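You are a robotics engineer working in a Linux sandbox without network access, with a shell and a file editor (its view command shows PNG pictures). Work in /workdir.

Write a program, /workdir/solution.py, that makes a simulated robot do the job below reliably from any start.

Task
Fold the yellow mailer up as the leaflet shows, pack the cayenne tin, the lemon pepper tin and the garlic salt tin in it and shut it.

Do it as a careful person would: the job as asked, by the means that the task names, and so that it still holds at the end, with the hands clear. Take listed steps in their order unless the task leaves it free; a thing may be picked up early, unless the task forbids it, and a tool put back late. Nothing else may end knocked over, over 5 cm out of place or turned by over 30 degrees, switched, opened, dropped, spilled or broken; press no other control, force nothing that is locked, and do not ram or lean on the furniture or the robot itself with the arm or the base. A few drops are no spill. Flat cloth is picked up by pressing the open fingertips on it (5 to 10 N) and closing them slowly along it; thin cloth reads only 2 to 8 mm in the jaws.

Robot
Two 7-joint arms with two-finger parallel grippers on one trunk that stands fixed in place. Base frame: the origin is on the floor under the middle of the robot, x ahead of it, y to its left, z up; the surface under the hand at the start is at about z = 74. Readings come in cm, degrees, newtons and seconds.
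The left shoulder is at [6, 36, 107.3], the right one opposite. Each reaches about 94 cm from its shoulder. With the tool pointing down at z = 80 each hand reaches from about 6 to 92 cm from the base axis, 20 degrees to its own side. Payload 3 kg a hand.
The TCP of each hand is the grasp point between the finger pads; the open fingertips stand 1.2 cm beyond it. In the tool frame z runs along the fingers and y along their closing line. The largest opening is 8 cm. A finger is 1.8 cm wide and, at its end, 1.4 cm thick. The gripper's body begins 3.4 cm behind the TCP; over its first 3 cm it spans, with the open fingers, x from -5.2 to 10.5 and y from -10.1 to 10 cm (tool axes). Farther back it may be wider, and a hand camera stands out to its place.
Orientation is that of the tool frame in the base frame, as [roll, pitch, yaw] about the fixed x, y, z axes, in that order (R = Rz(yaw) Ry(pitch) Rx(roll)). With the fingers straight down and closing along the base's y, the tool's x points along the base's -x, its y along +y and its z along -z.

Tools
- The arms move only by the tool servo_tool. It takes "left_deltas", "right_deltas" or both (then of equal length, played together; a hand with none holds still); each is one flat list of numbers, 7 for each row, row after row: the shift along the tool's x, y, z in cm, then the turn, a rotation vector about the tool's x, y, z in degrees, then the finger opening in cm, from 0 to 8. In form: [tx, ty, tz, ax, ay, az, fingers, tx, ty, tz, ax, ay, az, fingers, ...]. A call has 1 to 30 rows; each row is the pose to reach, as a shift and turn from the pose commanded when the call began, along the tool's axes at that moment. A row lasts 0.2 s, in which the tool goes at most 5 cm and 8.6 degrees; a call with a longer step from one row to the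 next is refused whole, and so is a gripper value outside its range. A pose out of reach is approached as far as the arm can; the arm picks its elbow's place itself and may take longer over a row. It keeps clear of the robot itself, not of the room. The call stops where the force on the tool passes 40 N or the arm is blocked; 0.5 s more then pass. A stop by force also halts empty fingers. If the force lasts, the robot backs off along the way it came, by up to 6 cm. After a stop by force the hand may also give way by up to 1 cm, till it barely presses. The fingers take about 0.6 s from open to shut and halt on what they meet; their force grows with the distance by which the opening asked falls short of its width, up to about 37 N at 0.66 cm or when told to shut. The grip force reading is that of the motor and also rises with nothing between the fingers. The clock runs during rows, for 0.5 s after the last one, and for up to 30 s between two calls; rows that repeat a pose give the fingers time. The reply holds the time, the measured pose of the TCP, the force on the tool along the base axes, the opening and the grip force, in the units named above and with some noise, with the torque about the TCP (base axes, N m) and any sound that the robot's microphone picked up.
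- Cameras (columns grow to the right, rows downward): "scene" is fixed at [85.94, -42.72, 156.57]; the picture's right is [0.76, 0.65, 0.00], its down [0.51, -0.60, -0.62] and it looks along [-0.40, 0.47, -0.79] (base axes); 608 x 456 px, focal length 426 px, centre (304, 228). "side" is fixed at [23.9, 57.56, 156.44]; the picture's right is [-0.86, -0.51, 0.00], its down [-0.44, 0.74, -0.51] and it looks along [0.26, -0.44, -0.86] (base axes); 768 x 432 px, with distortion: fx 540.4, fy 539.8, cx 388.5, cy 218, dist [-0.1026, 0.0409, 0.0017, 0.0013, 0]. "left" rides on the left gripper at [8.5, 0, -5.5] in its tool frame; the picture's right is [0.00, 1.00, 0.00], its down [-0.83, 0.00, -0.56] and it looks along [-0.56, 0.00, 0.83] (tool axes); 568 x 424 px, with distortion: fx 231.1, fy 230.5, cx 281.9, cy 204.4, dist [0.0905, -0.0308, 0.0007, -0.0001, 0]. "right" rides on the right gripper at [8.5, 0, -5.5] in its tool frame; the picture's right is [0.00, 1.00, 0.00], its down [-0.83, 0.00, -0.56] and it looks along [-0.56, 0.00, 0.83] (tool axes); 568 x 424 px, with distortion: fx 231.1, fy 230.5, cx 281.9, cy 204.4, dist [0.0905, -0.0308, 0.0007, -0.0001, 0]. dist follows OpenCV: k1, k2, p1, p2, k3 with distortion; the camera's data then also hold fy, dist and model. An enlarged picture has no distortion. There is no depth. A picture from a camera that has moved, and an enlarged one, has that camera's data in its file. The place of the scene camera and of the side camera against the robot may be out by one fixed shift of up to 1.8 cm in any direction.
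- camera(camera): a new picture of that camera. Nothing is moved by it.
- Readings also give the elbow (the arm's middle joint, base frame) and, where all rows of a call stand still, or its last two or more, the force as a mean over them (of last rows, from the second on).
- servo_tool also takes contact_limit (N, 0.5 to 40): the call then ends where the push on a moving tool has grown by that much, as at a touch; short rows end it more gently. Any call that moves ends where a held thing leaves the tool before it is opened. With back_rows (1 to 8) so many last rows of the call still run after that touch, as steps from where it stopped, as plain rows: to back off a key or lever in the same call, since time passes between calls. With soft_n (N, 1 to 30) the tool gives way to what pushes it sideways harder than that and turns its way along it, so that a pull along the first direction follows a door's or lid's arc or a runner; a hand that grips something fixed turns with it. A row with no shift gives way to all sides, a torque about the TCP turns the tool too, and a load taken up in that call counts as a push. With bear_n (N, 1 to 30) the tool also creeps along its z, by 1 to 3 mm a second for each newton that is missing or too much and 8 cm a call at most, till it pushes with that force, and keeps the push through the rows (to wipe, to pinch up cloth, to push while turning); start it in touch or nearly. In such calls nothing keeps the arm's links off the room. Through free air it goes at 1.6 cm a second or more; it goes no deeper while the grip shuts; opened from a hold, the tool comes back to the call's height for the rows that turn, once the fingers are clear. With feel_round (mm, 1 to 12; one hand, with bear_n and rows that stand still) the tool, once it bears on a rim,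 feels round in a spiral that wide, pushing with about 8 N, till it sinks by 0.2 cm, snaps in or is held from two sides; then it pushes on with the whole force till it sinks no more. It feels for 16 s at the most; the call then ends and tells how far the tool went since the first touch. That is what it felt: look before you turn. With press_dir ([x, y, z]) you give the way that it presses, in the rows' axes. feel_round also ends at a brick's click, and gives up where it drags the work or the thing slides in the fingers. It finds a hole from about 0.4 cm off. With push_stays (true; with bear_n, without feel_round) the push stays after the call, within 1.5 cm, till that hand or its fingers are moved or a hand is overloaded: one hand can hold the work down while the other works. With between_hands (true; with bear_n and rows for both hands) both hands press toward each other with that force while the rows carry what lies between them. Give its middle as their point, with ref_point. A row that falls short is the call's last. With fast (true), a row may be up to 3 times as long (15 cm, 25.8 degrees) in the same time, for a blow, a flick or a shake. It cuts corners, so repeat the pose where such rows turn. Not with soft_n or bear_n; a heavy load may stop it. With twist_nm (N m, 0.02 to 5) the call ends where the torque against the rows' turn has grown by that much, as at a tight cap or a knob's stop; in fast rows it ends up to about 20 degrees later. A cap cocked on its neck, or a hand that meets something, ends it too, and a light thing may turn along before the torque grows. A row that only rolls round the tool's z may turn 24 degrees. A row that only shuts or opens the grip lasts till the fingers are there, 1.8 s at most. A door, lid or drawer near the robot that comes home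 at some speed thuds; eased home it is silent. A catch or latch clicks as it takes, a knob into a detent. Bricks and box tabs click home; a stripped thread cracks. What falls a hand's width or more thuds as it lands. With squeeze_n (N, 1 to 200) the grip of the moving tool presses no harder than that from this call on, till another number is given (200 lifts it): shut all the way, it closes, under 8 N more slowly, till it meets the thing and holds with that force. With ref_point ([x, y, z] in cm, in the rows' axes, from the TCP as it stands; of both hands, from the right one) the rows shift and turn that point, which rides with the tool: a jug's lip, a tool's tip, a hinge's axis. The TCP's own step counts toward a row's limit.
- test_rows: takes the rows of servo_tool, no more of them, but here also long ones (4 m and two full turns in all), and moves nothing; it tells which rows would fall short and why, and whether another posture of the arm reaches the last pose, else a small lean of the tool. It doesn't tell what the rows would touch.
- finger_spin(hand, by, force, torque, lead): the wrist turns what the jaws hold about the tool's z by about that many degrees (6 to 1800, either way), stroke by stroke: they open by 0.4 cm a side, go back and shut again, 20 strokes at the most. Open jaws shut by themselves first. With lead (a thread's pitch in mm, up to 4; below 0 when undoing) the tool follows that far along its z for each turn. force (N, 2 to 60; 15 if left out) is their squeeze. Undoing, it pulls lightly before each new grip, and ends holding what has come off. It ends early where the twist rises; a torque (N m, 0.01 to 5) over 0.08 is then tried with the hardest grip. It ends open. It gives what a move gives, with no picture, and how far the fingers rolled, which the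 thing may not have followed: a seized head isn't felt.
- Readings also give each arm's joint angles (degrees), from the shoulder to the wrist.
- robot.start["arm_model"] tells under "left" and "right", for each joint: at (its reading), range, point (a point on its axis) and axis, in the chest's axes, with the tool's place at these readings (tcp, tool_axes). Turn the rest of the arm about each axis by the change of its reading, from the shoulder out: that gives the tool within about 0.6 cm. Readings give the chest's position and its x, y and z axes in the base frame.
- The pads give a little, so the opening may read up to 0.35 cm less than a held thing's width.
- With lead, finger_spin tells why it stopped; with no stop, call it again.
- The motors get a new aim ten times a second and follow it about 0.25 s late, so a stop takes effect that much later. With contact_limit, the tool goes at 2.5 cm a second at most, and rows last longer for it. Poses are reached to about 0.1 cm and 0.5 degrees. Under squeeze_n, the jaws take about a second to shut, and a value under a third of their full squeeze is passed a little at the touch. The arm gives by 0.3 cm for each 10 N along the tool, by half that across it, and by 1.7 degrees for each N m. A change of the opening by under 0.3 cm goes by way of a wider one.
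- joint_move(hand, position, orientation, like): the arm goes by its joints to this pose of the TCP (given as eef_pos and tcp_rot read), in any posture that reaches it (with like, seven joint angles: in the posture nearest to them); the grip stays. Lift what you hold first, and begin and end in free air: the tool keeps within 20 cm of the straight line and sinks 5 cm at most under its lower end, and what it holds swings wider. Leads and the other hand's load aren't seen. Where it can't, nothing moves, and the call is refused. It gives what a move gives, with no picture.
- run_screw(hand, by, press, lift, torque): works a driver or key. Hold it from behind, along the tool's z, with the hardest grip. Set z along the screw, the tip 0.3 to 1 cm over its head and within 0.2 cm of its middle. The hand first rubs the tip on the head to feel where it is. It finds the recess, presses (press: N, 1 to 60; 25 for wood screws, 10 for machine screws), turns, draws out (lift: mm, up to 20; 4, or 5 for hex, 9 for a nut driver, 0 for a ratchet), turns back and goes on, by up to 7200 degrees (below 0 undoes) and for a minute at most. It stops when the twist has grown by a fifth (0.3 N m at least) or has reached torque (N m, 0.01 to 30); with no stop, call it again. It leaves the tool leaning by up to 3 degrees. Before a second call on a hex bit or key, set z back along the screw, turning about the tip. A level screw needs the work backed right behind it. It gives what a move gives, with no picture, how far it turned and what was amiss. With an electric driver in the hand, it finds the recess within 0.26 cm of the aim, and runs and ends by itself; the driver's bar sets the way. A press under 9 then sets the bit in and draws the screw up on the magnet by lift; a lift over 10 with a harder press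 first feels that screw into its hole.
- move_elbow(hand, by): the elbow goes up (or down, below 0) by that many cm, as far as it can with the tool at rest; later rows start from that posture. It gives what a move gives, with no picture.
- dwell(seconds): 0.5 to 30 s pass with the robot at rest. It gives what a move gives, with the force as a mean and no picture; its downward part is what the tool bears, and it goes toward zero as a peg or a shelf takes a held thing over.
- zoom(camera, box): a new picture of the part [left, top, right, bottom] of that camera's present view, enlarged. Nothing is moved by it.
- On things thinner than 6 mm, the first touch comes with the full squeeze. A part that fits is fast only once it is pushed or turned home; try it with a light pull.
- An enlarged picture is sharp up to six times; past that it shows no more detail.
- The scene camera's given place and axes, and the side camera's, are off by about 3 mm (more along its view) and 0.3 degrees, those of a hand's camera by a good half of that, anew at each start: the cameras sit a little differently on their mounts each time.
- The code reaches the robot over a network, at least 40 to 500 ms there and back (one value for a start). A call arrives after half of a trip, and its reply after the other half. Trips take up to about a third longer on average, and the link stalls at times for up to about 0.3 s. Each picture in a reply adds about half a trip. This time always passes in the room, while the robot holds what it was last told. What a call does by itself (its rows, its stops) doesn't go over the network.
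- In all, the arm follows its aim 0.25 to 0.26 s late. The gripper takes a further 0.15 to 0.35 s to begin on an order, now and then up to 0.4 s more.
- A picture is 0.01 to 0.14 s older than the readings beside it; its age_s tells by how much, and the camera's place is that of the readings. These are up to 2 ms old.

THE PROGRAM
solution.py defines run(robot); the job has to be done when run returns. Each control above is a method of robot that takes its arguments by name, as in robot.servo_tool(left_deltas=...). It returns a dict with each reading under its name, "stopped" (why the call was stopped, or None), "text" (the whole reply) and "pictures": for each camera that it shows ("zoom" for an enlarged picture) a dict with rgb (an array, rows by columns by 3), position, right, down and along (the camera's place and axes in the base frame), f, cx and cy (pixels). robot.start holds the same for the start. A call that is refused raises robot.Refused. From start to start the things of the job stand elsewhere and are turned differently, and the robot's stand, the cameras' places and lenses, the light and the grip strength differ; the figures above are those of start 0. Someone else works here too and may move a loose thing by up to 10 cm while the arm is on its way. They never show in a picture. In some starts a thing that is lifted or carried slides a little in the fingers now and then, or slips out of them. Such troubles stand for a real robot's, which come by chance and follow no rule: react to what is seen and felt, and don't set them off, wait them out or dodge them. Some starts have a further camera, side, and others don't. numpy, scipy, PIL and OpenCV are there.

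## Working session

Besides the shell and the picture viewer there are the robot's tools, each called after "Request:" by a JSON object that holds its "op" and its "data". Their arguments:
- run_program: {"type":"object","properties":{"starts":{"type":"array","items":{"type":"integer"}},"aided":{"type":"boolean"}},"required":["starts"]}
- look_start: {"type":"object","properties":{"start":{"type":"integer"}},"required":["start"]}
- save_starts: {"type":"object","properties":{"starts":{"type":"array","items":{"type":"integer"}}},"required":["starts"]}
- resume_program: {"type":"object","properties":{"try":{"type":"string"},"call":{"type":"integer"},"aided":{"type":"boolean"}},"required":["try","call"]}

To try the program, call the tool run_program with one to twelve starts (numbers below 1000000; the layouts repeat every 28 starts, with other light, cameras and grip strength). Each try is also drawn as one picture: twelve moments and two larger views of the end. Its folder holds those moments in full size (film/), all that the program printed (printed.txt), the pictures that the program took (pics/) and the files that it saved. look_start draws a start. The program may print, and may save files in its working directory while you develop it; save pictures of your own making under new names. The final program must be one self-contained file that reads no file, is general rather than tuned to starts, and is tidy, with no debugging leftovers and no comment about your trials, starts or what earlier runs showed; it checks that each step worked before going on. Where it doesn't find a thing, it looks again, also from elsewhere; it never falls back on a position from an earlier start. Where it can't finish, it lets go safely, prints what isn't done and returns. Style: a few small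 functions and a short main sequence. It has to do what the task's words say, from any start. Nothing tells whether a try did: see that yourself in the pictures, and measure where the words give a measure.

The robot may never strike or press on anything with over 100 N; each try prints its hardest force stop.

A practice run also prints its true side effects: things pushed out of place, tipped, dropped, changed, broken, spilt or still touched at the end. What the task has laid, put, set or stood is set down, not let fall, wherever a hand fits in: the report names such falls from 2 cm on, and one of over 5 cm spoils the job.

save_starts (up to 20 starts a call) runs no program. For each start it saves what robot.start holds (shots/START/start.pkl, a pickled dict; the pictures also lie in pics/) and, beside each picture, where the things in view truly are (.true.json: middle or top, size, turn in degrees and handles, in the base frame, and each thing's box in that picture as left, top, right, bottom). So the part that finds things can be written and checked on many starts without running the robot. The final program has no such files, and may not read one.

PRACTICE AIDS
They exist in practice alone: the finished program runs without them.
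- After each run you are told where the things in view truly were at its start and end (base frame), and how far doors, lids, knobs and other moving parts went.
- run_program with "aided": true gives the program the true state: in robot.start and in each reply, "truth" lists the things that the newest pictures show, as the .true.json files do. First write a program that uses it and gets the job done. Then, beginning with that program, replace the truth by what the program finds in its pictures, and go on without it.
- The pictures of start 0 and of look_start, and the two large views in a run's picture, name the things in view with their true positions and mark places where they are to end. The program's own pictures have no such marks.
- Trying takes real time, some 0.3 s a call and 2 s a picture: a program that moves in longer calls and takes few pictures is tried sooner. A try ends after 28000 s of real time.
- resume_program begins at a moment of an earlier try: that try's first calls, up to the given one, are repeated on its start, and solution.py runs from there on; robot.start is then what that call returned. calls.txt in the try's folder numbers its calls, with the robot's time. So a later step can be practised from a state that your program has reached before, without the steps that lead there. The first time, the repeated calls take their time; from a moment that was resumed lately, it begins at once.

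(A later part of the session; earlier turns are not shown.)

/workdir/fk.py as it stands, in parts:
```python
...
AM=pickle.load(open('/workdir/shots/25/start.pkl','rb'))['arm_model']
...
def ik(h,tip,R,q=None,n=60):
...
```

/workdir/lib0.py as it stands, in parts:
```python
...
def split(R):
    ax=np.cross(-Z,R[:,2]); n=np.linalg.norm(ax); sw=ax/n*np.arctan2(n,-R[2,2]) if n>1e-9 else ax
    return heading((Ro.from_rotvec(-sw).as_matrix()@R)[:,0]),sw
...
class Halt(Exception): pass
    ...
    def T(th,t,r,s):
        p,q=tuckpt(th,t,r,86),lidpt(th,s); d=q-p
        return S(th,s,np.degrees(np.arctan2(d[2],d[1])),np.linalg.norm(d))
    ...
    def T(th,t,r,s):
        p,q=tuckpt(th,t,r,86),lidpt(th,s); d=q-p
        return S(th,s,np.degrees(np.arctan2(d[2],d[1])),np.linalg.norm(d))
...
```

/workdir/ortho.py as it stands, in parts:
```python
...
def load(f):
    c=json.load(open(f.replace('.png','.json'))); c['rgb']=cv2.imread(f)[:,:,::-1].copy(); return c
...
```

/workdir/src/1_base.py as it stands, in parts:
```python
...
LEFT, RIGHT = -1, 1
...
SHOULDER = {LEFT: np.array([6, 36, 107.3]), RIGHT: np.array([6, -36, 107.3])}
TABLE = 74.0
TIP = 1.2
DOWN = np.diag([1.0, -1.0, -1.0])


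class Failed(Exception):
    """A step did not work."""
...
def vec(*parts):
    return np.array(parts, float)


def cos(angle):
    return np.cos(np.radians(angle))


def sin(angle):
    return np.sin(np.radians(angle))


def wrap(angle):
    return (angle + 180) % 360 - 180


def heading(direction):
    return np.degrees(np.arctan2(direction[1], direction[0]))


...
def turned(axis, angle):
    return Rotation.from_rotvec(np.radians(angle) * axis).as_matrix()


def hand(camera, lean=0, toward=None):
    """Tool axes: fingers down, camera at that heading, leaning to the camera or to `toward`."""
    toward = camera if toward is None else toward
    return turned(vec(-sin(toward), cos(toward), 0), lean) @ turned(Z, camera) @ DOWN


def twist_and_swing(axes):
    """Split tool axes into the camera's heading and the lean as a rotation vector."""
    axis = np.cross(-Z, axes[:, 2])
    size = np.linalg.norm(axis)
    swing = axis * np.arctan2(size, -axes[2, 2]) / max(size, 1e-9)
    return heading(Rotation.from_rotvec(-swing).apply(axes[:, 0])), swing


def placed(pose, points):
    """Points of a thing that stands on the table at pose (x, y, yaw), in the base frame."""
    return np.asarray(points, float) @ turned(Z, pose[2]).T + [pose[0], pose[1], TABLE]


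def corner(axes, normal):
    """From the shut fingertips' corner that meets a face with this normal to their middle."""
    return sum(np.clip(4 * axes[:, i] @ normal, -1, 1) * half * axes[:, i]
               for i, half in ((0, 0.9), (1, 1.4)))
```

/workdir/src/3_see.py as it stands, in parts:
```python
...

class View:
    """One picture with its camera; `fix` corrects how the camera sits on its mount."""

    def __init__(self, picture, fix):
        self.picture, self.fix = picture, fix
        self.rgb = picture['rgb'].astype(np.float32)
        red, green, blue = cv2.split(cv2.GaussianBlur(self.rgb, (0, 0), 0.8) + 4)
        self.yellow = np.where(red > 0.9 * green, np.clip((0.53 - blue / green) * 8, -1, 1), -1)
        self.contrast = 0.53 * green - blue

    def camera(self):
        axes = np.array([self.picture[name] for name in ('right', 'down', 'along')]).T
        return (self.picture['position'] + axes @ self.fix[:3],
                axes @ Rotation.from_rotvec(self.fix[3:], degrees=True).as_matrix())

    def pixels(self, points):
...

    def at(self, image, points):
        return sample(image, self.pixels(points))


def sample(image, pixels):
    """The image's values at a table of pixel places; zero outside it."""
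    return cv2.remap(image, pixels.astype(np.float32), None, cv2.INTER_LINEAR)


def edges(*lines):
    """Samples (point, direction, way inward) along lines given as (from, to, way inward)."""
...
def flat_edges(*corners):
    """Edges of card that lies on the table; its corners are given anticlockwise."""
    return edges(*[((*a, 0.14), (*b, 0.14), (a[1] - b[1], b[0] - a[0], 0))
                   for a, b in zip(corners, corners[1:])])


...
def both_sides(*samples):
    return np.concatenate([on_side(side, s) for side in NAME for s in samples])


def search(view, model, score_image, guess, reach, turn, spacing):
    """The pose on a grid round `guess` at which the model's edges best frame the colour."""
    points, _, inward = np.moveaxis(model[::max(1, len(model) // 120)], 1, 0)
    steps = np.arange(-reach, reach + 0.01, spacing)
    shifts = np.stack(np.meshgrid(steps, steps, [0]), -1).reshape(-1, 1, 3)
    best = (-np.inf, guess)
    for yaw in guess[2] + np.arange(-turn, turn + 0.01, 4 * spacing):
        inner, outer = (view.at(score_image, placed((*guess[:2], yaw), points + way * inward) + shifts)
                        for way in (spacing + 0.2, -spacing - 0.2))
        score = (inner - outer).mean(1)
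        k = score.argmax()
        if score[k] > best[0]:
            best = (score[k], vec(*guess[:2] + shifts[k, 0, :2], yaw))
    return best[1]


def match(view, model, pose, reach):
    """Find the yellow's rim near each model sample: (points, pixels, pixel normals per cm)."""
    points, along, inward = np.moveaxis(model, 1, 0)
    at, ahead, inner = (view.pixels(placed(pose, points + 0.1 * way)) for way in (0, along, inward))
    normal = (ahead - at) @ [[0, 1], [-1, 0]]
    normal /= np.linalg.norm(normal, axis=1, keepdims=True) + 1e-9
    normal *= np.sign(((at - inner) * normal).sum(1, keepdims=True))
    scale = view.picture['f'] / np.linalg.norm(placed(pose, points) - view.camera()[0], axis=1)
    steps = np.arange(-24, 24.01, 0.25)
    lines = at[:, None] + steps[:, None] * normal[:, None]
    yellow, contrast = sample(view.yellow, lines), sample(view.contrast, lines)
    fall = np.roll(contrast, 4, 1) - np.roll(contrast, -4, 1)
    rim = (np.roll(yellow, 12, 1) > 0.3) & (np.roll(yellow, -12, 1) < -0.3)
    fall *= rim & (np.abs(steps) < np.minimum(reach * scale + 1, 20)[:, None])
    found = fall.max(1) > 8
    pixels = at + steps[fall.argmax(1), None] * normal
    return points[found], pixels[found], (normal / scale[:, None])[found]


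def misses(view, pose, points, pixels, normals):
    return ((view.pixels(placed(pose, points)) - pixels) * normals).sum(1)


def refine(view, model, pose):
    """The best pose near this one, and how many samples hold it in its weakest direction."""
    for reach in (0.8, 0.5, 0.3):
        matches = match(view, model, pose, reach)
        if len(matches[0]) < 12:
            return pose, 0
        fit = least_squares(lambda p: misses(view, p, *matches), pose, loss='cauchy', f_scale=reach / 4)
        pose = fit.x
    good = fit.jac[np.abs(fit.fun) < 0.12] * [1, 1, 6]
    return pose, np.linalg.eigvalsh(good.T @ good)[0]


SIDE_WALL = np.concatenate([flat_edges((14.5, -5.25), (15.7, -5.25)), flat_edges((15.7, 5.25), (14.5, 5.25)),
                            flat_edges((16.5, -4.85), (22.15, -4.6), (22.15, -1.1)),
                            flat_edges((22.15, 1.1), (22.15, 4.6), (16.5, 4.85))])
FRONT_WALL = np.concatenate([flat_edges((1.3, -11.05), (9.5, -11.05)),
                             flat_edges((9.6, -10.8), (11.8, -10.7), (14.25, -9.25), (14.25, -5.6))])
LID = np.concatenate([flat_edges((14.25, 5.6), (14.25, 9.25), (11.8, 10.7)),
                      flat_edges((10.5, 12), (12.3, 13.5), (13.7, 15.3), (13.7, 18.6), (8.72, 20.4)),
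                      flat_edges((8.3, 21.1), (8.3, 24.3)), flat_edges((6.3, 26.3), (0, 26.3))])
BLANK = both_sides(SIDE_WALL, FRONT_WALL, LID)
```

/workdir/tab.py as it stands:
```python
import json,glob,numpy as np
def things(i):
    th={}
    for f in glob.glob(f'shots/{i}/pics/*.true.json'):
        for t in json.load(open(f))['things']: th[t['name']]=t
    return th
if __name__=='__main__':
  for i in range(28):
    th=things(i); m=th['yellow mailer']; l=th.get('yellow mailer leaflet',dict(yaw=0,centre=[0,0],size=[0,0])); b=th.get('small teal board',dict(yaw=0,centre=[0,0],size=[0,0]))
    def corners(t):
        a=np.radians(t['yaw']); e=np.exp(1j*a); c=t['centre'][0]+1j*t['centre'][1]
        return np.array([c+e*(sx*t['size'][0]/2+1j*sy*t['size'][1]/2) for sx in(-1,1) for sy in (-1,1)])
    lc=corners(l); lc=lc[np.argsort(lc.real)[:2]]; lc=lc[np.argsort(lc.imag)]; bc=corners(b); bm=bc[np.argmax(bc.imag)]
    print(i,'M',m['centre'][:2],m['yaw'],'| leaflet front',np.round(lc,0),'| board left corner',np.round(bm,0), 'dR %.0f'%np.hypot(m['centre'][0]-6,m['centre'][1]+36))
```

View /workdir/pics/a.jpg

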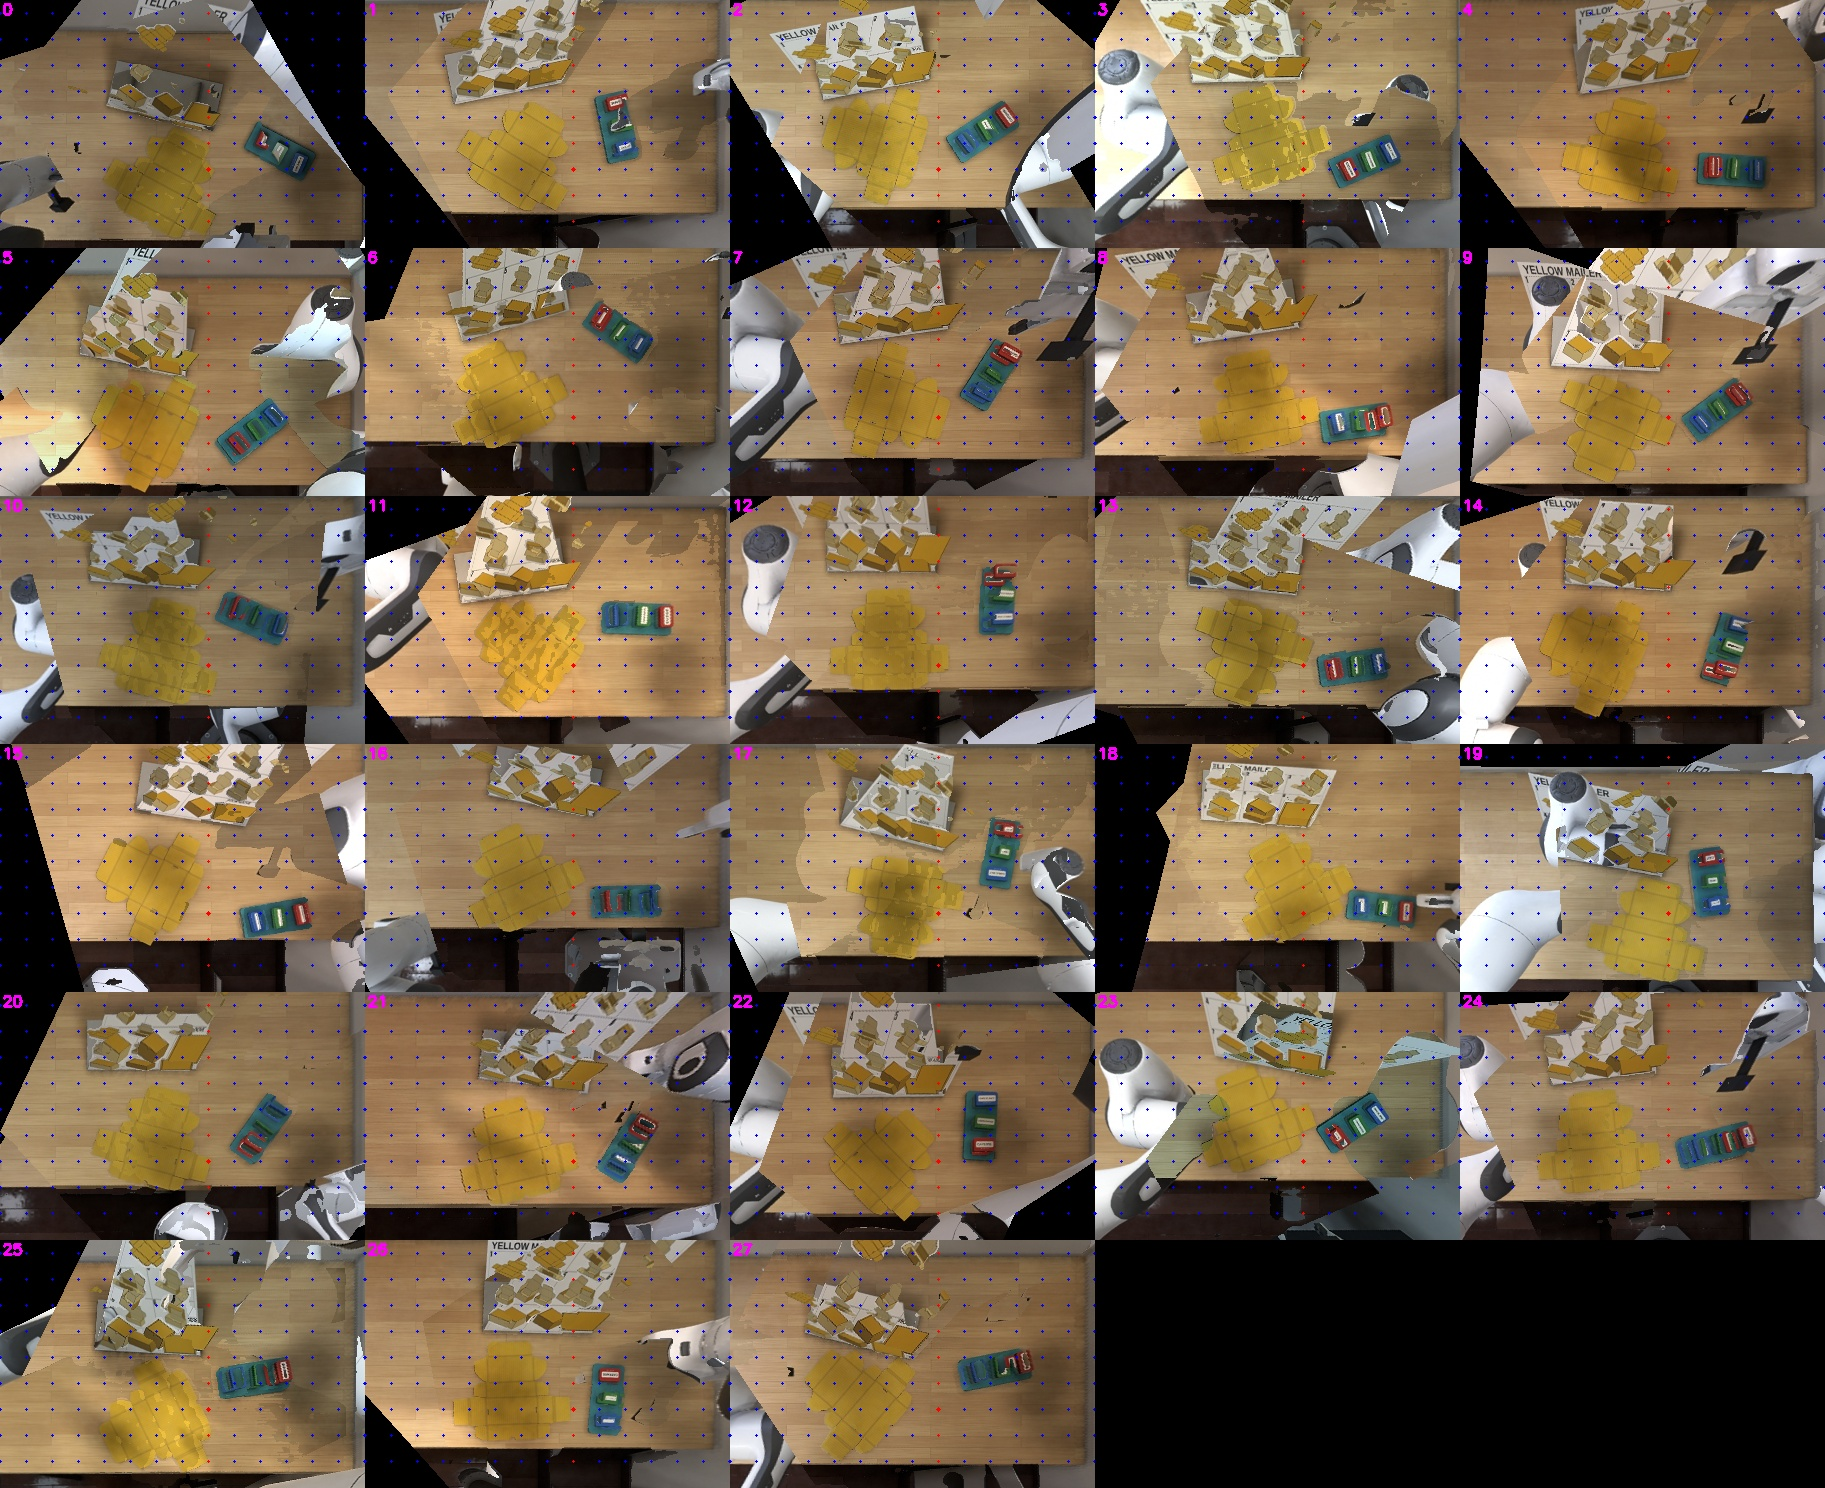

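```bash
cd /workdir && python3 - <<'E'
import cv2,numpy as np,glob,pickle,json
ims=[]
exec(open('src/1_base.py').read()); exec(open('src/3_see.py').read())
from tab import things
np.set_printoptions(precision=2,suppress=True,linewidth=170)
names={}
for s in range(28):
    for n,t in things(s).items():
        if 'mailer' not in n: names.setdefault((n,str(t['size'])),[]).append(s)
for k,v in names.items(): print(k,len(v),v if len(v)<20 else '')
for s in range(28):
    d=pickle.load(open(f'shots/{s}/start.pkl','rb')); V=View(d['pictures']['right'],np.zeros(6)); th=things(s); o=[]
    if 'small teal board' not in th: continue
    for n in ('cayenne tin','lemon pepper tin','garlic salt tin','small teal board'):
        t=th[n]; pose=(*t['centre'][:2],t['yaw'])
        P=[(u,v,2.4) for u in np.linspace(-2.5,2.5,5) for v in (-2,2)] if 'tin' in n else [(u,v,0.8) for u in (-5.2,5.2) for v in np.linspace(-11,11,5)]
        c=V.at(V.rgb,placed(pose,P)[None])[0]; c=c[c.min(1)>0]; o.append(np.median(c,0).round().astype(int) if len(c)>3 else '-')
    if s%3==0 or s in(16,17,19,): print(s,*o)
    t=th['small teal board']; pose=(*t['centre'][:2],t['yaw']); u,v=np.meshgrid(np.arange(-8,8,1/10),-np.arange(-15,15,1/10))
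    ims.append(V.at(V.rgb,placed(pose,np.stack([u,v,0*u+2.4],-1))).astype('u1')[:,:,::-1])
cv2.imwrite('pics/c.jpg',np.vstack([np.hstack(ims[:8]),np.hstack(ims[8:16])]))
E
```

```text
('cayenne tin', '[7.8, 4.9, 1.6]') 28 
('lemon pepper tin', '[7.8, 4.9, 1.6]') 28 
('garlic salt tin', '[7.8, 4.9, 1.6]') 28 
('small teal board', '[12.0, 26.0, 0.8]') 23 
0 [137  41  34] [49 91 47] [32 48 78] [44 81 81]
3 [180  96  88] [ 76 116  72] [ 39  66 112] [ 59 105 106]
9 [142  42  34] [ 61 111  56] [ 73 102 159] [ 63 107 108]
12 [130  43  37] [57 93 53] [ 50  76 125] [53 90 92]
15 [136  35  29] [ 87 122  85] [ 66  93 151] [ 65 106 110]
16 [141  60  64] [ 54 104  68] [ 36  69 131] [ 54 104 118]
18 [128  39  33] [114 146 112] [ 52  88 149] [ 67 111 110]
19 [134  44  40] [ 57 102  59] [ 45  78 141] [ 54  95 104]
21 [125  38  34] [ 60 109  67] [127 159 217] [ 54  97 103]
24 [140  39  33] [ 76 120  74] [147 160 200] [ 68 110 114]
27 [115  36  29] [55 94 51] [ 55  84 141] [ 59  99 100]
```

View /workdir/pics/c.jpg

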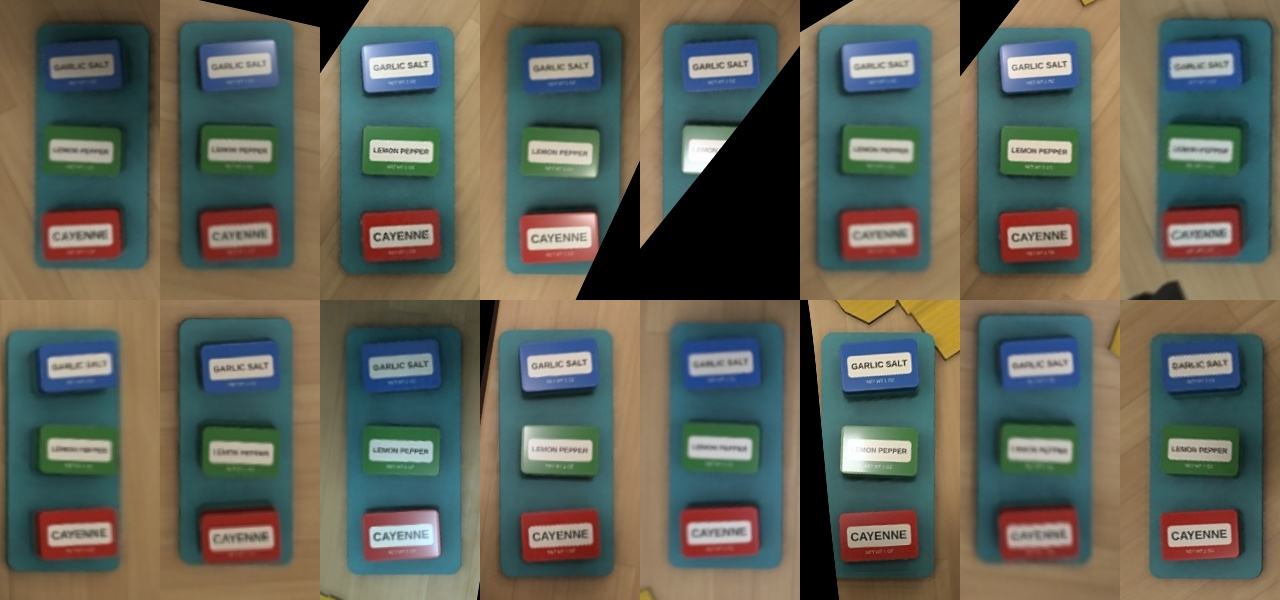

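```bash
cd /workdir && python3 - <<'E'
s=open('src/1_base.py').read()
a=s.index('def hand('); b=s.index('def twist_and_swing')
s=s[:a]+'''def tilted(axes, toward, angle):
    return turned(vec(-sin(toward), cos(toward), 0), angle) @ axes


def hand(camera, lean=0):
    """Tool axes with the fingers down and the camera at that heading, leaning to the camera."""
    return tilted(turned(Z, camera) @ DOWN, camera, lean)


'''+s[b:]
s=s.replace("TIP = 1.2\n","TIP = 1.2\nROOM = (0, 0, 0)\n")
s=s.replace("def corner(",'''def seen_from(pose, points):
    return (np.asarray(points, float) - [pose[0], pose[1], TABLE]) @ turned(Z, pose[2])


def apart(pose, other):
    """About how far the mailer's walls move from one pose to the other."""
    return np.hypot(*(pose - other)[:2]) + abs(wrap(pose[2] - other[2])) / 5


def corner(''')
open('src/1_base.py','w').write(s)
E
cat > src/2_arm.py <<'E'
# ---------------------------------------------------------------- arms

def to(tip=None, axes=None, opening=None):
    """A waypoint for the middle of the fingertips; what is left out stays as it is."""
    return tip, axes, opening


class Arm:
    """One arm. `aim` is its commanded (fingertips, tool axes, opening) in the base frame."""

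    def __init__(self, rig, side):
        self.rig, self.side, self.name = rig, side, NAME[side]
        self.fix = np.zeros(6)
        self.push = None
        self.aim = (*self.measured(), float(np.clip(self.width, 0, 8)))
        self.doubt = 3.0

    def read(self, what):
        return np.array(self.rig.reply[f'{self.name}_{what}'], float)

    def measured(self):
        axes = Rotation.from_euler('xyz', self.read('tcp_rot'), degrees=True).as_matrix()
        return self.read('eef_pos') + TIP * axes[:, 2], axes

    @property
    def width(self):
        return float(self.read('grip_width'))

    @property
    def tip(self):
        return seen_from(self.rig.pose, self.measured()[0])

    @property
    def force(self):
        return self.read('force') @ turned(Z, self.rig.pose[2])

    @property
    def aimed(self):
        """The commanded fingertips and axes in the mailer's frame."""
        return seen_from(self.rig.pose, self.aim[0]), turned(Z, -self.rig.pose[2]) @ self.aim[1]

    def resync(self, loaded=False):
        """Take the aim from the readings; under a load the arm has given way from it."""
        tip, axes = self.measured()
        give = axes @ (self.read('force') @ axes * [0.015, 0.015, 0.03])
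        self.aim, self.doubt = (tip - loaded * give, axes, self.aim[2]), 3.0

    def settle(self):
        """In free air, blend the readings into the aim."""
        tip, axes = self.measured()
        if np.linalg.norm(self.read('force')) < 1.5 and tip[2] > TABLE + 0.8:
            share = self.doubt = self.doubt / (self.doubt + 1)
            error = Rotation.from_matrix(axes @ self.aim[1].T).as_rotvec()
            self.aim = (self.aim[0] + share * (tip - self.aim[0]),
                        Rotation.from_rotvec(share * error).as_matrix() @ self.aim[1], self.aim[2])

    def in_room(self, path, frame):
        goals = [self.aim]
        for tip, axes, opening in path:
            goals.append((goals[-1][0] if tip is None else placed(frame, tip),
                          goals[-1][1] if axes is None else turned(Z, frame[2]) @ axes,
                          goals[-1][2] if opening is None else opening))
        return goals[1:]

    def twist_by(self, start, end, tip):
        """The turn from one camera heading to another that keeps the wrist off its stops."""
        change = wrap(end - start)
        if abs(change) < 50:
            return change
        now, axes = self.measured()
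        ahead = (wrap(start - twist_and_swing(axes)[0])
                 - heading(tip - SHOULDER[self.side]) + heading(now - SHOULDER[self.side]))
        wrist = self.read('joint angles')[6]
        return min((change, change - 360, change + 360),
                   key=lambda turn: abs(wrist - self.side * (ahead + turn) + 45))

    def leg(self, start, goal, step, turn):
        """How many rows it takes from `start` to `goal`, and the aim at each share of the way."""
        (twist, swing), (end_twist, end_swing) = twist_and_swing(start[1]), twist_and_swing(goal[1])
        shift, change, lean = goal[0] - start[0], self.twist_by(twist, end_twist, goal[0]), end_swing - swing
        rows = max(np.linalg.norm(shift) / step, (np.degrees(np.linalg.norm(lean)) + abs(change)) / turn)
        return rows, lambda share: (
            start[0] + share * shift,
            Rotation.from_rotvec(swing + share * lean).as_matrix() @ hand(twist + share * change), goal[2])

    def deltas(self, rows):
        tip, axes, _ = self.aim
        return [float(number) for row_tip, row_axes, opening in rows for number in (
            *(row_tip - TIP * row_axes[:, 2] - tip + TIP * axes[:, 2]) @ axes,
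            *Rotation.from_matrix(axes.T @ row_axes).as_rotvec(degrees=True), opening)]

    def go(self, *path, **options):
        return self.rig.move({self: path}, **options)

    def shift(self, by, **options):
        return self.go(to(self.aimed[0] + by), **options)

    def back_out(self, distance, **options):
        self.shift(-distance * self.aimed[1][:, 2], step=2, **options)

    def grip(self, opening, **options):
        self.go(to(opening=opening), hold=4, **options)
        return self.width

    def press(self, newtons):
        """Press straight down, and keep on pressing while the other hand works."""
        self.go(to(), hold=7, bear_n=newtons, push_stays=True, press_dir=(-self.aim[1][2]).tolist())
        self.push = newtons

    def raise_elbow(self):
        """Draw the elbow up and in, if it stands out to the side."""
        if self.side * self.read('elbow')[1] < -33:
            self.rig.reply = self.rig.robot.move_elbow(hand=self.name, by=10)
            self.resync()

    def view(self, colour='yellow'):
        picture = self.rig.robot.camera(camera=self.name)['pictures'][self.name]
        return View(picture, self.fix, colour)


class Rig:
    """Both arms, the last readings, and the mailer's pose (x, y, yaw) as last seen."""

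    def __init__(self, robot):
        self.robot, self.reply, self.pose = robot, robot.start, vec(*ROOM)
        self.clicks = 0
        self.arms = {side: Arm(self, side) for side in NAME}
        self.left, self.right = self.arms.values()

    def dwell(self, seconds):
        self.reply = self.robot.dwell(seconds=seconds)

    def move(self, paths, step=4.0, turn=8.0, hold=0, frame=None, carrying=False, **options):
        """Play the arms' paths together, at most `step` cm and `turn` degrees to a row.

        Returns False if a touch (with contact_limit) or a lost load (when carrying) ended it.
        """
        frame = self.pose if frame is None else frame
        goals = {arm: arm.in_room(list(path) + [to()] * hold, frame) for arm, path in paths.items()}
        for arm in paths:
            arm.push = None
        for _ in range(5):
            rows = rows_through(goals, step, turn)
            stop, played = self.play(rows, options)
            if not stop:
                return True
            lost, overloaded = 'held thing left' in stop, 'passed its limit' in stop
            if (lost and carrying) or 'as much as was asked' in stop:
                return False
            pressing = [arm for arm in self.arms.values() if arm.push]
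            if not lost and not (overloaded and any(f'({arm.name} hand)' in self.reply['text']
                                                    for arm in pressing)):
                break
            for arm in pressing if overloaded else ():
                arm.press(arm.push)
            goals = {arm: rows[arm][played:] for arm in rows}
        raise Failed(f'a move was stopped: {stop}')

    def play(self, rows, options):
        """Send the rows. Returns why they were stopped, if they were, and how many were played."""
        count = len(next(iter(rows.values())))
        for first in range(0, count, 30):
            batch = {arm: rows[arm][first:first + 30] for arm in rows}
            self.reply = self.robot.servo_tool(
                **{f'{arm.name}_deltas': arm.deltas(batch[arm]) for arm in batch}, **options)
            text = self.reply['text']
            self.clicks += 'click' in text
            for arm in batch:
                arm.aim = batch[arm][-1]
            if self.reply['stopped'] or 'short by' in text:
                for arm in self.arms.values():
                    arm.resync()
                row = re.search(r'stopped in row (\d+)', text)
                return self.reply['stopped'] or 'out of reach', first + max(int(row[1]) - 2 if row else 0, 0)
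            for arm in batch:
                if 'bear_n' in options:
                    arm.resync(loaded='push_stays' not in options)
                else:
                    arm.settle()
        return None, count


def rows_through(goals, step, turn):
    """Rows for each arm that lead through its goals, with the arms in step."""
    rows = {arm: [arm.aim] for arm in goals}
    for together in zip(*goals.values()):
        legs = {arm: arm.leg(rows[arm][-1], goal, step, turn) for arm, goal in zip(goals, together)}
        count = max(1, *(int(np.ceil(needed - 1e-6)) for needed, _ in legs.values()))
        for arm, (_, aim_at) in legs.items():
            rows[arm] += [aim_at((i + 1) / count) for i in range(count)]
    return {arm: rows[arm][1:] for arm in rows}


E
python3 - <<'E'
s=open('/workdir/src/3_see.py').read()
a=s.index('class View'); b=s.index('    def camera(self)')
s=s[:a]+'''COLOURS = {
    'yellow': lambda r, g, b: np.minimum(0.53 * g - b, r - 0.9 * g),
    'red': lambda r, g, b: 0.6 * r - np.maximum(g, b),
    'green': lambda r, g, b: 0.84 * g - np.maximum(r, b),
    'blue': lambda r, g, b: 0.8 * b - np.maximum(r, g),
    'teal': lambda r, g, b: 0.8 * np.minimum(g, b) - r,
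    'pale': lambda r, g, b: b - 0.8 * np.maximum(r, g),
    'wood': lambda r, g, b: np.minimum(0.88 * g - b, g - 0.68 * r) - 3,
}


class View:
    """One picture, looked at for one colour; `fix` corrects how the camera sits on its mount."""

    def __init__(self, picture, fix, colour):
        self.picture, self.fix = picture, fix
        channels = cv2.split(cv2.GaussianBlur(picture['rgb'].astype(np.float32), (0, 0), 0.8) + 4)
        self.contrast = COLOURS[colour](*channels)
        self.likeness = np.clip(10 * self.contrast / np.max(channels, 0), -1, 1)

    def for_colour(self, colour):
        return View(self.picture, self.fix, colour)

'''+s[b:]
s=s.replace("def search(view, model, score_image, guess","def search(view, model, guess").replace("view.at(score_image, placed","view.at(placed")
s=s.replace('''    def at(self, image, points):
        return sample(image, self.pixels(points))''','''    def at(self, points):
        """How like the colour the picture is at a table of points, from -1 to 1."""
        return sample(self.likeness, self.pixels(points))''')
s=s.replace("yellow, contrast = sample(view.yellow, lines)","likeness, contrast = sample(view.likeness, lines)").replace("np.roll(yellow,","np.roll(likeness,").replace("the yellow's rim","the colour's rim")
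s=s.replace("np.minimum(0.53 * g - b, r - 0.9 * g)","0.53 * np.minimum(g, r) - b")
s=s.replace("""    good = fit.jac[np.abs(fit.fun) < 0.12] * [1, 1, 6]
    return pose, np.linalg.eigvalsh(good.T @ good)[0]
""","""    good = [part[np.abs(fit.fun) < 0.15] for part in matches]
    slopes = np.array([misses(view, pose + nudge, *good) - misses(view, pose, *good)
                       for nudge in np.diag([0.1, 0.1, 0.6])]) * 10
    return pose, np.linalg.eigvalsh(slopes @ slopes.T)[0]


def locate(view, model, guess, reach=12, turn=32, least=6):
    \"\"\"The model's pose in this view, or None if it is not seen well enough.\"\"\"
    pose, firmness = refine(view, model, guess)
    if firmness < 3 * least:
        rough = search(view, model, guess, reach, turn, 1 if reach < 15 else 2)
        other = refine(view, model, search(view, model, rough, 2, 6, 0.5))
        pose, firmness = max((pose, firmness), other, key=lambda fit: fit[1])
    return vec(*pose[:2], wrap(pose[2])) if firmness >= least else None
""")
open('/workdir/src/3_see.py','w').write(s)
E
cat > src/4_flat.py <<'E'
# ---------------------------------------------------------------- the flat blank

def look(arm, model):
    """Find the mailer with this hand's camera, from higher up if need be."""
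    rig = arm.rig
    for rise in (0, 6, 8):
        if rise:
            arm.shift(rise * Z)
        pose = locate(arm.view(), model, rig.pose)
        if pose is not None:
            moved, rig.pose = apart(pose, rig.pose), pose
            return moved
    raise Failed('the mailer is not to be seen')


def overlook(rig):
    """Hold both hands high, and find the flat blank anywhere in front of them."""
    for x, y in ((42, 22), (40, 10), (48, 32)):
        rig.move({rig.left: [to((x, y, 37), hand(180), 8)], rig.right: [to((44, -24, 30), hand(180), 8)]},
                 frame=ROOM)
        view = rig.left.view()
        pose = locate(view, BLANK, vec(52, 18, 0), reach=24, turn=180, least=15)
        if pose is not None:
            rig.pose = pose
            return view
    raise Failed('the flat mailer is not to be seen')


class Site:
    """What is round the mailer, and from that the places to work at."""

    def __init__(self, rig):
        view = overlook(rig)
        x, y = np.meshgrid(np.arange(15.0, 95), np.arange(-45.0, 60))
        table = placed(ROOM, np.stack([x, y, 0 * x], -1))
        off_table = view.for_colour('wood').at(table)[y[:, 0] > 0].mean(0) < -0.3
        self.edge = x[0][off_table & (x[0] < rig.pose[0] - 5)].max(initial=25)
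        foot = search(view.for_colour('pale'), LEAFLET, vec(rig.pose[0] + 24, 22, 0), 18, 24, 1)
        leaflet = placed(foot, LEAFLET[:, 0])
        teal = np.max([v.at(table + 0.8 * Z) for v in (view.for_colour('teal'), rig.right.view('teal'))], 0)
        board = table[(cv2.blur(teal, (2, 2)) > 0.7) & (x > self.edge) & (y < rig.pose[1])]
        self.things = np.concatenate([leaflet, board])
        self.far = leaflet[(leaflet[:, 1] > 8) & (leaflet[:, 1] < 40), 0].min(initial=foot[0])
        self.side = max(22, board[:, 1].max(initial=-9) + 23)
        self.lid_left = vec(min(max(self.edge + 12, 50), self.far - 26), self.side, -18)

    def lid_away(self, y):
        return vec(max(min(50, self.far - 19), self.edge + 9), self.side + y, -90)


def notch_tip(pose, notch, play):
    """Where the shut fingertips sit in a notch of the blank's outline, `play` off its two edges."""
    point, normals = notch[0], notch[1:]
    axes = turned(Z, -pose[2]) @ hand(180)
    offsets = [np.abs(normal @ axes[:2, :2]) @ [0.9, 1.4] + play for normal in normals]
    return placed(pose, (*point + np.linalg.solve(normals, offsets), 0)) - TABLE * Z


def notches_free(site, pose, notches):
    tips = {side: notch_tip(pose, notch, 0.5) for side, notch in zip(NAME, notches)}
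    return tips[LEFT][1] > tips[RIGHT][1] + 16 and all(
        35 < np.hypot(*(tip - SHOULDER[side])[:2]) < 77 and tip[0] > site.edge - 4
        and np.hypot(*(site.things - tip).T[:2]).min() > 3.5 for side, tip in tips.items())


def way_to(pose, goal):
    """Poses that first slide the blank to where it can turn freely, then turn it there."""
    pivot = 4 * Y
    start, end = placed(pose, pivot), placed(goal, pivot)
    change = wrap(goal[2] - pose[2])
    slide = [(place, pose[2]) for place in np.linspace(start, end, 2 + int(np.linalg.norm(end - start) / 2))]
    spin = [(end, pose[2] + part) for part in np.linspace(0, change, 2 + int(abs(change) / 6))[1:]]
    return [vec(*(place - turned(Z, yaw) @ pivot)[:2], yaw) for place, yaw in slide + spin]


def slide_blank(rig, site):
    """Set a fingertip of each hand in opposite notches, and lead the blank as far as they can."""
    way = way_to(rig.pose, site.lid_left)
    free = lambda pair: next((i for i, p in enumerate(way) if not notches_free(site, p, pair)), len(way))
    pair = max(NOTCH_PAIRS, key=free)
    way = way[:free(pair)]
    if len(way) < 2:
        raise Failed('there is no room to take hold of the flat mailer')

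    def go(stations, **options):
        return rig.move({arm: [to(notch_tip(pose, notch, play) + height * Z, hand(180), 0)
                               for pose, play, height in stations]
                         for arm, notch in zip(rig.arms.values(), pair)}, frame=ROOM, **options)

    go([(way[0], 0.9, 16), (way[0], 0.9, 1.5)])
    if go([(way[0], 0.9, 0.12)], step=0.4, hold=1, contact_limit=6):
        go([(pose, 0.1, 0.12) for pose in way] + [(way[-1], 0.5, 0.12)], step=1, contact_limit=12)
    rig.move({arm: [to(arm.tip + 10 * Z)] for arm in rig.arms.values()})


def bring_lid_left(rig, site):
    for _ in range(7):
        if apart(rig.pose, site.lid_left) < 2:
            return
        slide_blank(rig, site)
        overlook(rig)
    raise Failed('the flat mailer would not go to its place')


def calibrate(rig):
    """Look at the flat blank from three sides with both hands, and work out how the cameras sit."""
    sightings = []
    for left, right in ((to((-6, 14, 22), hand(190)), to((-4, -13, 19), hand(190))),
                        (to((2, 17, 19), hand(30)), to((2, -12, 22), hand(-10))),
                        (to((0, 24, 17), hand(90)), to((-1, -7, 15), hand(-93, 10)))):
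        rig.move({rig.left: [left], rig.right: [right]})
        for k, arm in enumerate(rig.arms.values()):
            view = arm.view()
            pose = locate(view, BLANK, rig.pose)
            if pose is None or apart(pose, rig.pose) > 1.5:
                return False
            sightings.append((k, view, match(view, BLANK, pose, 0.4)))

    def errors(unknowns):
        for k, view, _ in sightings:
            view.fix = unknowns[3:].reshape(2, 6)[k]
        return np.concatenate([misses(view, unknowns[:3], *matches) for _, view, matches in sightings]
                              + [0.5 * unknowns[3:]])

    best = least_squares(errors, np.r_[rig.pose, np.zeros(12)], loss='soft_l1', f_scale=0.1).x
    rig.pose, rig.left.fix, rig.right.fix = np.split(best, [3, 9])
    return True


E
cat >> src/3_see.py <<'E'
LEAFLET = flat_edges((0, 20.5), (0, -20.5))
FRONT_NOTCH = np.array([(14.25, -5.2), (1, 0), (0, -1)])
BACK_NOTCHES = np.array([[(14.25, 5.2), (1, 0), (0, 1)], [(8.3, 20.55), (1, 0), (0.34, 0.94)]])
NOTCH_PAIRS = [(FRONT_NOTCH * [side, 1], notch * [-side, 1])[::order]
               for notch in BACK_NOTCHES for side in NAME for order in (1, -1)]


E
python3 - <<'E'
s=open('/workdir/src/3_see.py').read().replace("BLANK = both_sides(SIDE_WALL, FRONT_WALL, LID)\n\n\n","BLANK = both_sides(SIDE_WALL, FRONT_WALL, LID)\n")
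open('/workdir/src/3_see.py','w').write(s)
E
cat > tplan.py <<'E'
import glob
for f in sorted(glob.glob('src/[1-4]*.py')): exec(open(f).read())
from tab import things
import pickle
np.set_printoptions(precision=1,suppress=True,linewidth=170)
E={0:23,1:33,2:35,3:38,4:35,5:24,6:40,7:34,8:35,9:29,10:34,11:31,12:41,13:35,14:36,15:40,16:44,17:34,18:40,19:25,20:40,21:33,22:33,23:43,24:36,25:27,26:35,27:33}
for s in range(28):
    th=things(s); m=th['yellow mailer']; l=th['yellow mailer leaflet']; pose=vec(*m['centre'][:2],m['yaw'])
    V=View(pickle.load(open(f'shots/{s}/start.pkl','rb'))['pictures']['left'],np.zeros(6),'pale')
    foot=search(V,LEAFLET,vec(pose[0]+24,22,0),18,24,1)
    lp=(*l['centre'][:2],l['yaw']); leaf=placed(lp,[(u,-9.65,0) for u in np.linspace(-21,21,40)])
    t=th['lemon pepper tin']; board=placed((*t['centre'][:2],th.get('small teal board',t)['yaw']),[(u,v,0) for u in np.linspace(-6,6,7) for v in np.linspace(-13,13,14)])
    class S: pass
    S.things=np.concatenate([leaf,board]); S.edge=E[s]; far=leaf[(leaf[:,1]>8)&(leaf[:,1]<40),0].min(); goal=vec(min(max(S.edge+12,50),far-26),max(22,board[:,1].max()+23),-18)
    o=[]
    for i in range(6):
        if apart(pose,goal)<2: break
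        way=way_to(pose,goal); free=lambda pair: next((i for i,p in enumerate(way) if not notches_free(S,p,pair)),len(way))
        k=max(range(8),key=lambda k:free(NOTCH_PAIRS[k])); n=free(NOTCH_PAIRS[k])
        if n<2: o.append('STUCK %s'%pose); break
        pose=way[n-1]; o.append((k,round(pose[2])))
    print(s,m['yaw'],'leaf',leaf.mean(0)[:2],wrap(l['yaw']+90),'seen',foot,'goal',goal[:2],o)
E
python3 tplan.py
```

```text
0 -118.0 leaf [70.5 19.1] -13.0 seen [ 69.9  19.  -12. ] goal [42. 22.] [(3, -71), (7, -24)]Traceback (most recent call last):
  File "/workdir/tplan.py", line 8, in <module>
    th=things(s); m=th['yellow mailer']; l=th['yellow mailer leaflet']; pose=vec(*m['centre'][:2],m['yaw'])
                                           ~~^^^^^^^^^^^^^^^^^^^^^^^^^
KeyError: 'yellow mailer leaflet'
```

```bash
cd /workdir && sed -i "s|l=th\['yellow mailer leaflet'\]|l=th.get('yellow mailer leaflet')|; s|    lp=(\*l\['centre'\]\[:2\],l\['yaw'\]); leaf=placed(lp,\[(u,-9.65,0) for u in np.linspace(-21,21,40)\])|    leaf=placed((*l['centre'][:2],l['yaw']),[(u,-9.65,0) for u in np.linspace(-21,21,40)]) if l else placed(foot,LEAFLET[:,0])|; s|wrap(l\['yaw'\]+90),|l and wrap(l['yaw']+90),|" tplan.py && python3 tplan.py
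```

```text
0 -118.0 leaf [70.5 19.1] -13.0 seen [ 69.9  19.  -12. ] goal [42. 22.] [(3, -71), (7, -24)]
1 -121.0 leaf [79.5 25. ] None seen [79.5 25.  12. ] goal [50. 22.] [(3, -41), (7, -18)]
2 -17.0 leaf [79.2 23.6] 11.0 seen [79. 24. 12.] goal [50. 22.] ['STUCK [ 58.   17.5 -17. ]']
3 -73.0 leaf [84.6 22. ] None seen [84.6 22.   0. ] goal [50. 22.] [(7, -18)]
4 -104.0 leaf [81.7 15. ] None seen [81.7 15.   8. ] goal [50. 22.] [(7, -18)]
5 -26.0 leaf [69.3 30. ] -11.0 seen [ 69.6  32.  -12. ] goal [39.3 22. ] [(7, -26), 'STUCK [ 40.4  21.3 -26. ]']
6 -64.0 leaf [85. 24.] None seen [85. 24. 16.] goal [52. 22.] [(7, -18)]
7 163.0 leaf [80.7 18. ] None seen [80.7 18.   8. ] goal [50. 22.] [(4, 252), (7, 342)]
8 -79.0 leaf [80.  20.8] 9.0 seen [79.9 21.   8. ] goal [50. 22.] [(7, -18)]
9 68.0 leaf [68.3 23.1] -3.0 seen [68.6 25.  -4. ] goal [41.5 22. ] [(1, 5), (5, -7), (5, -7), (5, -7), (5, -7), (5, -7)]
10 -105.0 leaf [80.4 26.3] -4.0 seen [80.5 25.  -4. ] goal [50. 22.] [(7, -18)]
11 -37.0 leaf [75.5 22.2] 8.0 seen [75.6 22.   8. ] goal [47.1 22. ] [(7, -18)]
12 -89.0 leaf [83.3 22. ] None seen [83.3 22.   0. ] goal [53. 22.] [(7, -18)]
13 72.0 leaf [78.4 22. ] None seen [78.4 22.  -8. ] goal [50. 22.] [(1, 4), (5, -18)]
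14 -23.0 leaf [79.2 17. ] None seen [79.2 17.  -4. ] goal [50. 22.] [(7, -18)]
15 -27.0 leaf [86.5  9. ] None seen [86.5  9.  -8. ] goal [52. 22.] [(7, -18)]
16 -66.0 leaf [90.3 14. ] None seen [ 90.3  14.  -12. ] goal [56. 22.] [(3, -23)]
17 81.0 leaf [79.6 18. ] None seen [ 79.6  18.  -16. ] goal [50. 22.] [(1, 5), (5, -18)]
18 -62.0 leaf [84.1 21. ] None seen [84.1 21.  -4. ] goal [52. 22.] [(0, -62), (7, -18)]
19 -103.0 leaf [67.9 24.5] -11.0 seen [ 67.8  25.  -12. ] goal [38.7 22. ] [(7, -29), (7, -29), (7, -29), (7, -29), (7, -29), (7, -29)]
20 -105.0 leaf [83.7 27. ] None seen [83.7 27.   0. ] goal [52. 22.] [(7, -18)]
21 -77.0 leaf [80.4 16. ] None seen [80.4 16.  -8. ] goal [50. 22.] [(7, -18)]
22 -136.0 leaf [73.4 19. ] None seen [73.4 19.   0. ] goal [47.4 22. ] [(0, -101), (7, -18)]
23 -69.0 leaf [87.5 12. ] None seen [ 87.5  12.  -12. ] goal [55. 22.] [(3, -24)]
24 -85.0 leaf [80.1 24. ] None seen [80.1 24.   8. ] goal [50. 22.] [(7, -18)]
25 26.0 leaf [69.5 23.3] -3.0 seen [69.4 22.  -4. ] goal [42.7 22. ] [(5, -18)]
26 -88.0 leaf [79. 12.] None seen [79. 12.  0.] goal [50. 22.] [(7, -18)]
27 -40.0 leaf [74.  32.7] -14.0 seen [ 73.4  32.  -12. ] goal [43. 22.] [(7, -18)]
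```

```bash
cd /workdir && python3 - <<'E'
from fk import *
from lib0 import hand
np.set_printoptions(precision=1,suppress=True)
print(AM['left']['range'])
for r in (36,34,32,31,30,29,28):
  for z in (74.1,84,90,96,111):
    q,e=ik('left',[6+r*0.95,36+r*0.312,z],hand(180),n=300); print((r,z,round(e,1),int(q[3])),end=' ')
  print()
for r in (77,78,79,79.5,80):
  for z in (74.1,84,90):
    q,e=ik('right',[6+r*0.8,-36+r*0.6,z],hand(180),n=300); print((r,z,round(e,1),int(q[3])),end=' ')
  print()
E
```

```text
[[-164.0, 164.0], [-99.0, 99.0], [-164.0, 164.0], [6.0, 174.0], [-164.0, 164.0], [-33.0, 179.0], [-209.0, 119.0]]
(36, 74.1, np.float64(0.0), 159) (36, 84, np.float64(0.0), 163) (36, 90, np.float64(0.0), 162) (36, 96, np.float64(0.0), 159) (36, 111, np.float64(0.0), 144) 
(34, 74.1, np.float64(0.0), 162) (34, 84, np.float64(0.0), 166) (34, 90, np.float64(0.0), 166) (34, 96, np.float64(0.0), 163) (34, 111, np.float64(0.0), 147) 
(32, 74.1, np.float64(0.0), 165) (32, 84, np.float64(0.0), 170) (32, 90, np.float64(0.0), 169) (32, 96, np.float64(0.0), 166) (32, 111, np.float64(0.0), 150) 
(31, 74.1, np.float64(0.0), 167) (31, 84, np.float64(0.0), 172) (31, 90, np.float64(0.0), 171) (31, 96, np.float64(0.0), 168) (31, 111, np.float64(0.0), 151) 
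(30, 74.1, np.float64(0.0), 169) (30, 84, np.float64(0.0), 173) (30, 90, np.float64(0.0), 173) (30, 96, np.float64(0.0), 169) (30, 111, np.float64(0.0), 152) 
(29, 74.1, np.float64(0.0), 170) (29, 84, np.float64(1.4), 174) (29, 90, np.float64(0.6), 174) (29, 96, np.float64(0.0), 171) (29, 111, np.float64(0.0), 153) 
(28, 74.1, np.float64(0.0), 172) (28, 84, np.float64(2.6), 174) (28, 90, np.float64(1.6), 174) (28, 96, np.float64(0.0), 172) (28, 111, np.float64(0.0), 154) 
(77, 74.1, np.float64(0.0), 58) (77, 84, np.float64(0.0), 63) (77, 90, np.float64(0.0), 63) 
(78, 74.1, np.float64(0.0), 52) (78, 84, np.float64(0.0), 58) (78, 90, np.float64(0.0), 57) 
(79, 74.1, np.float64(0.0), 44) (79, 84, np.float64(0.0), 52) (79, 90, np.float64(0.0), 50) 
(79.5, 74.1, np.float64(0.0), 38) (79.5, 84, np.float64(0.0), 47) (79.5, 90, np.float64(0.0), 46) 
(80, 74.1, np.float64(0.1), 26) (80, 84, np.float64(0.0), 43) (80, 90, np.float64(0.0), 41) 
```

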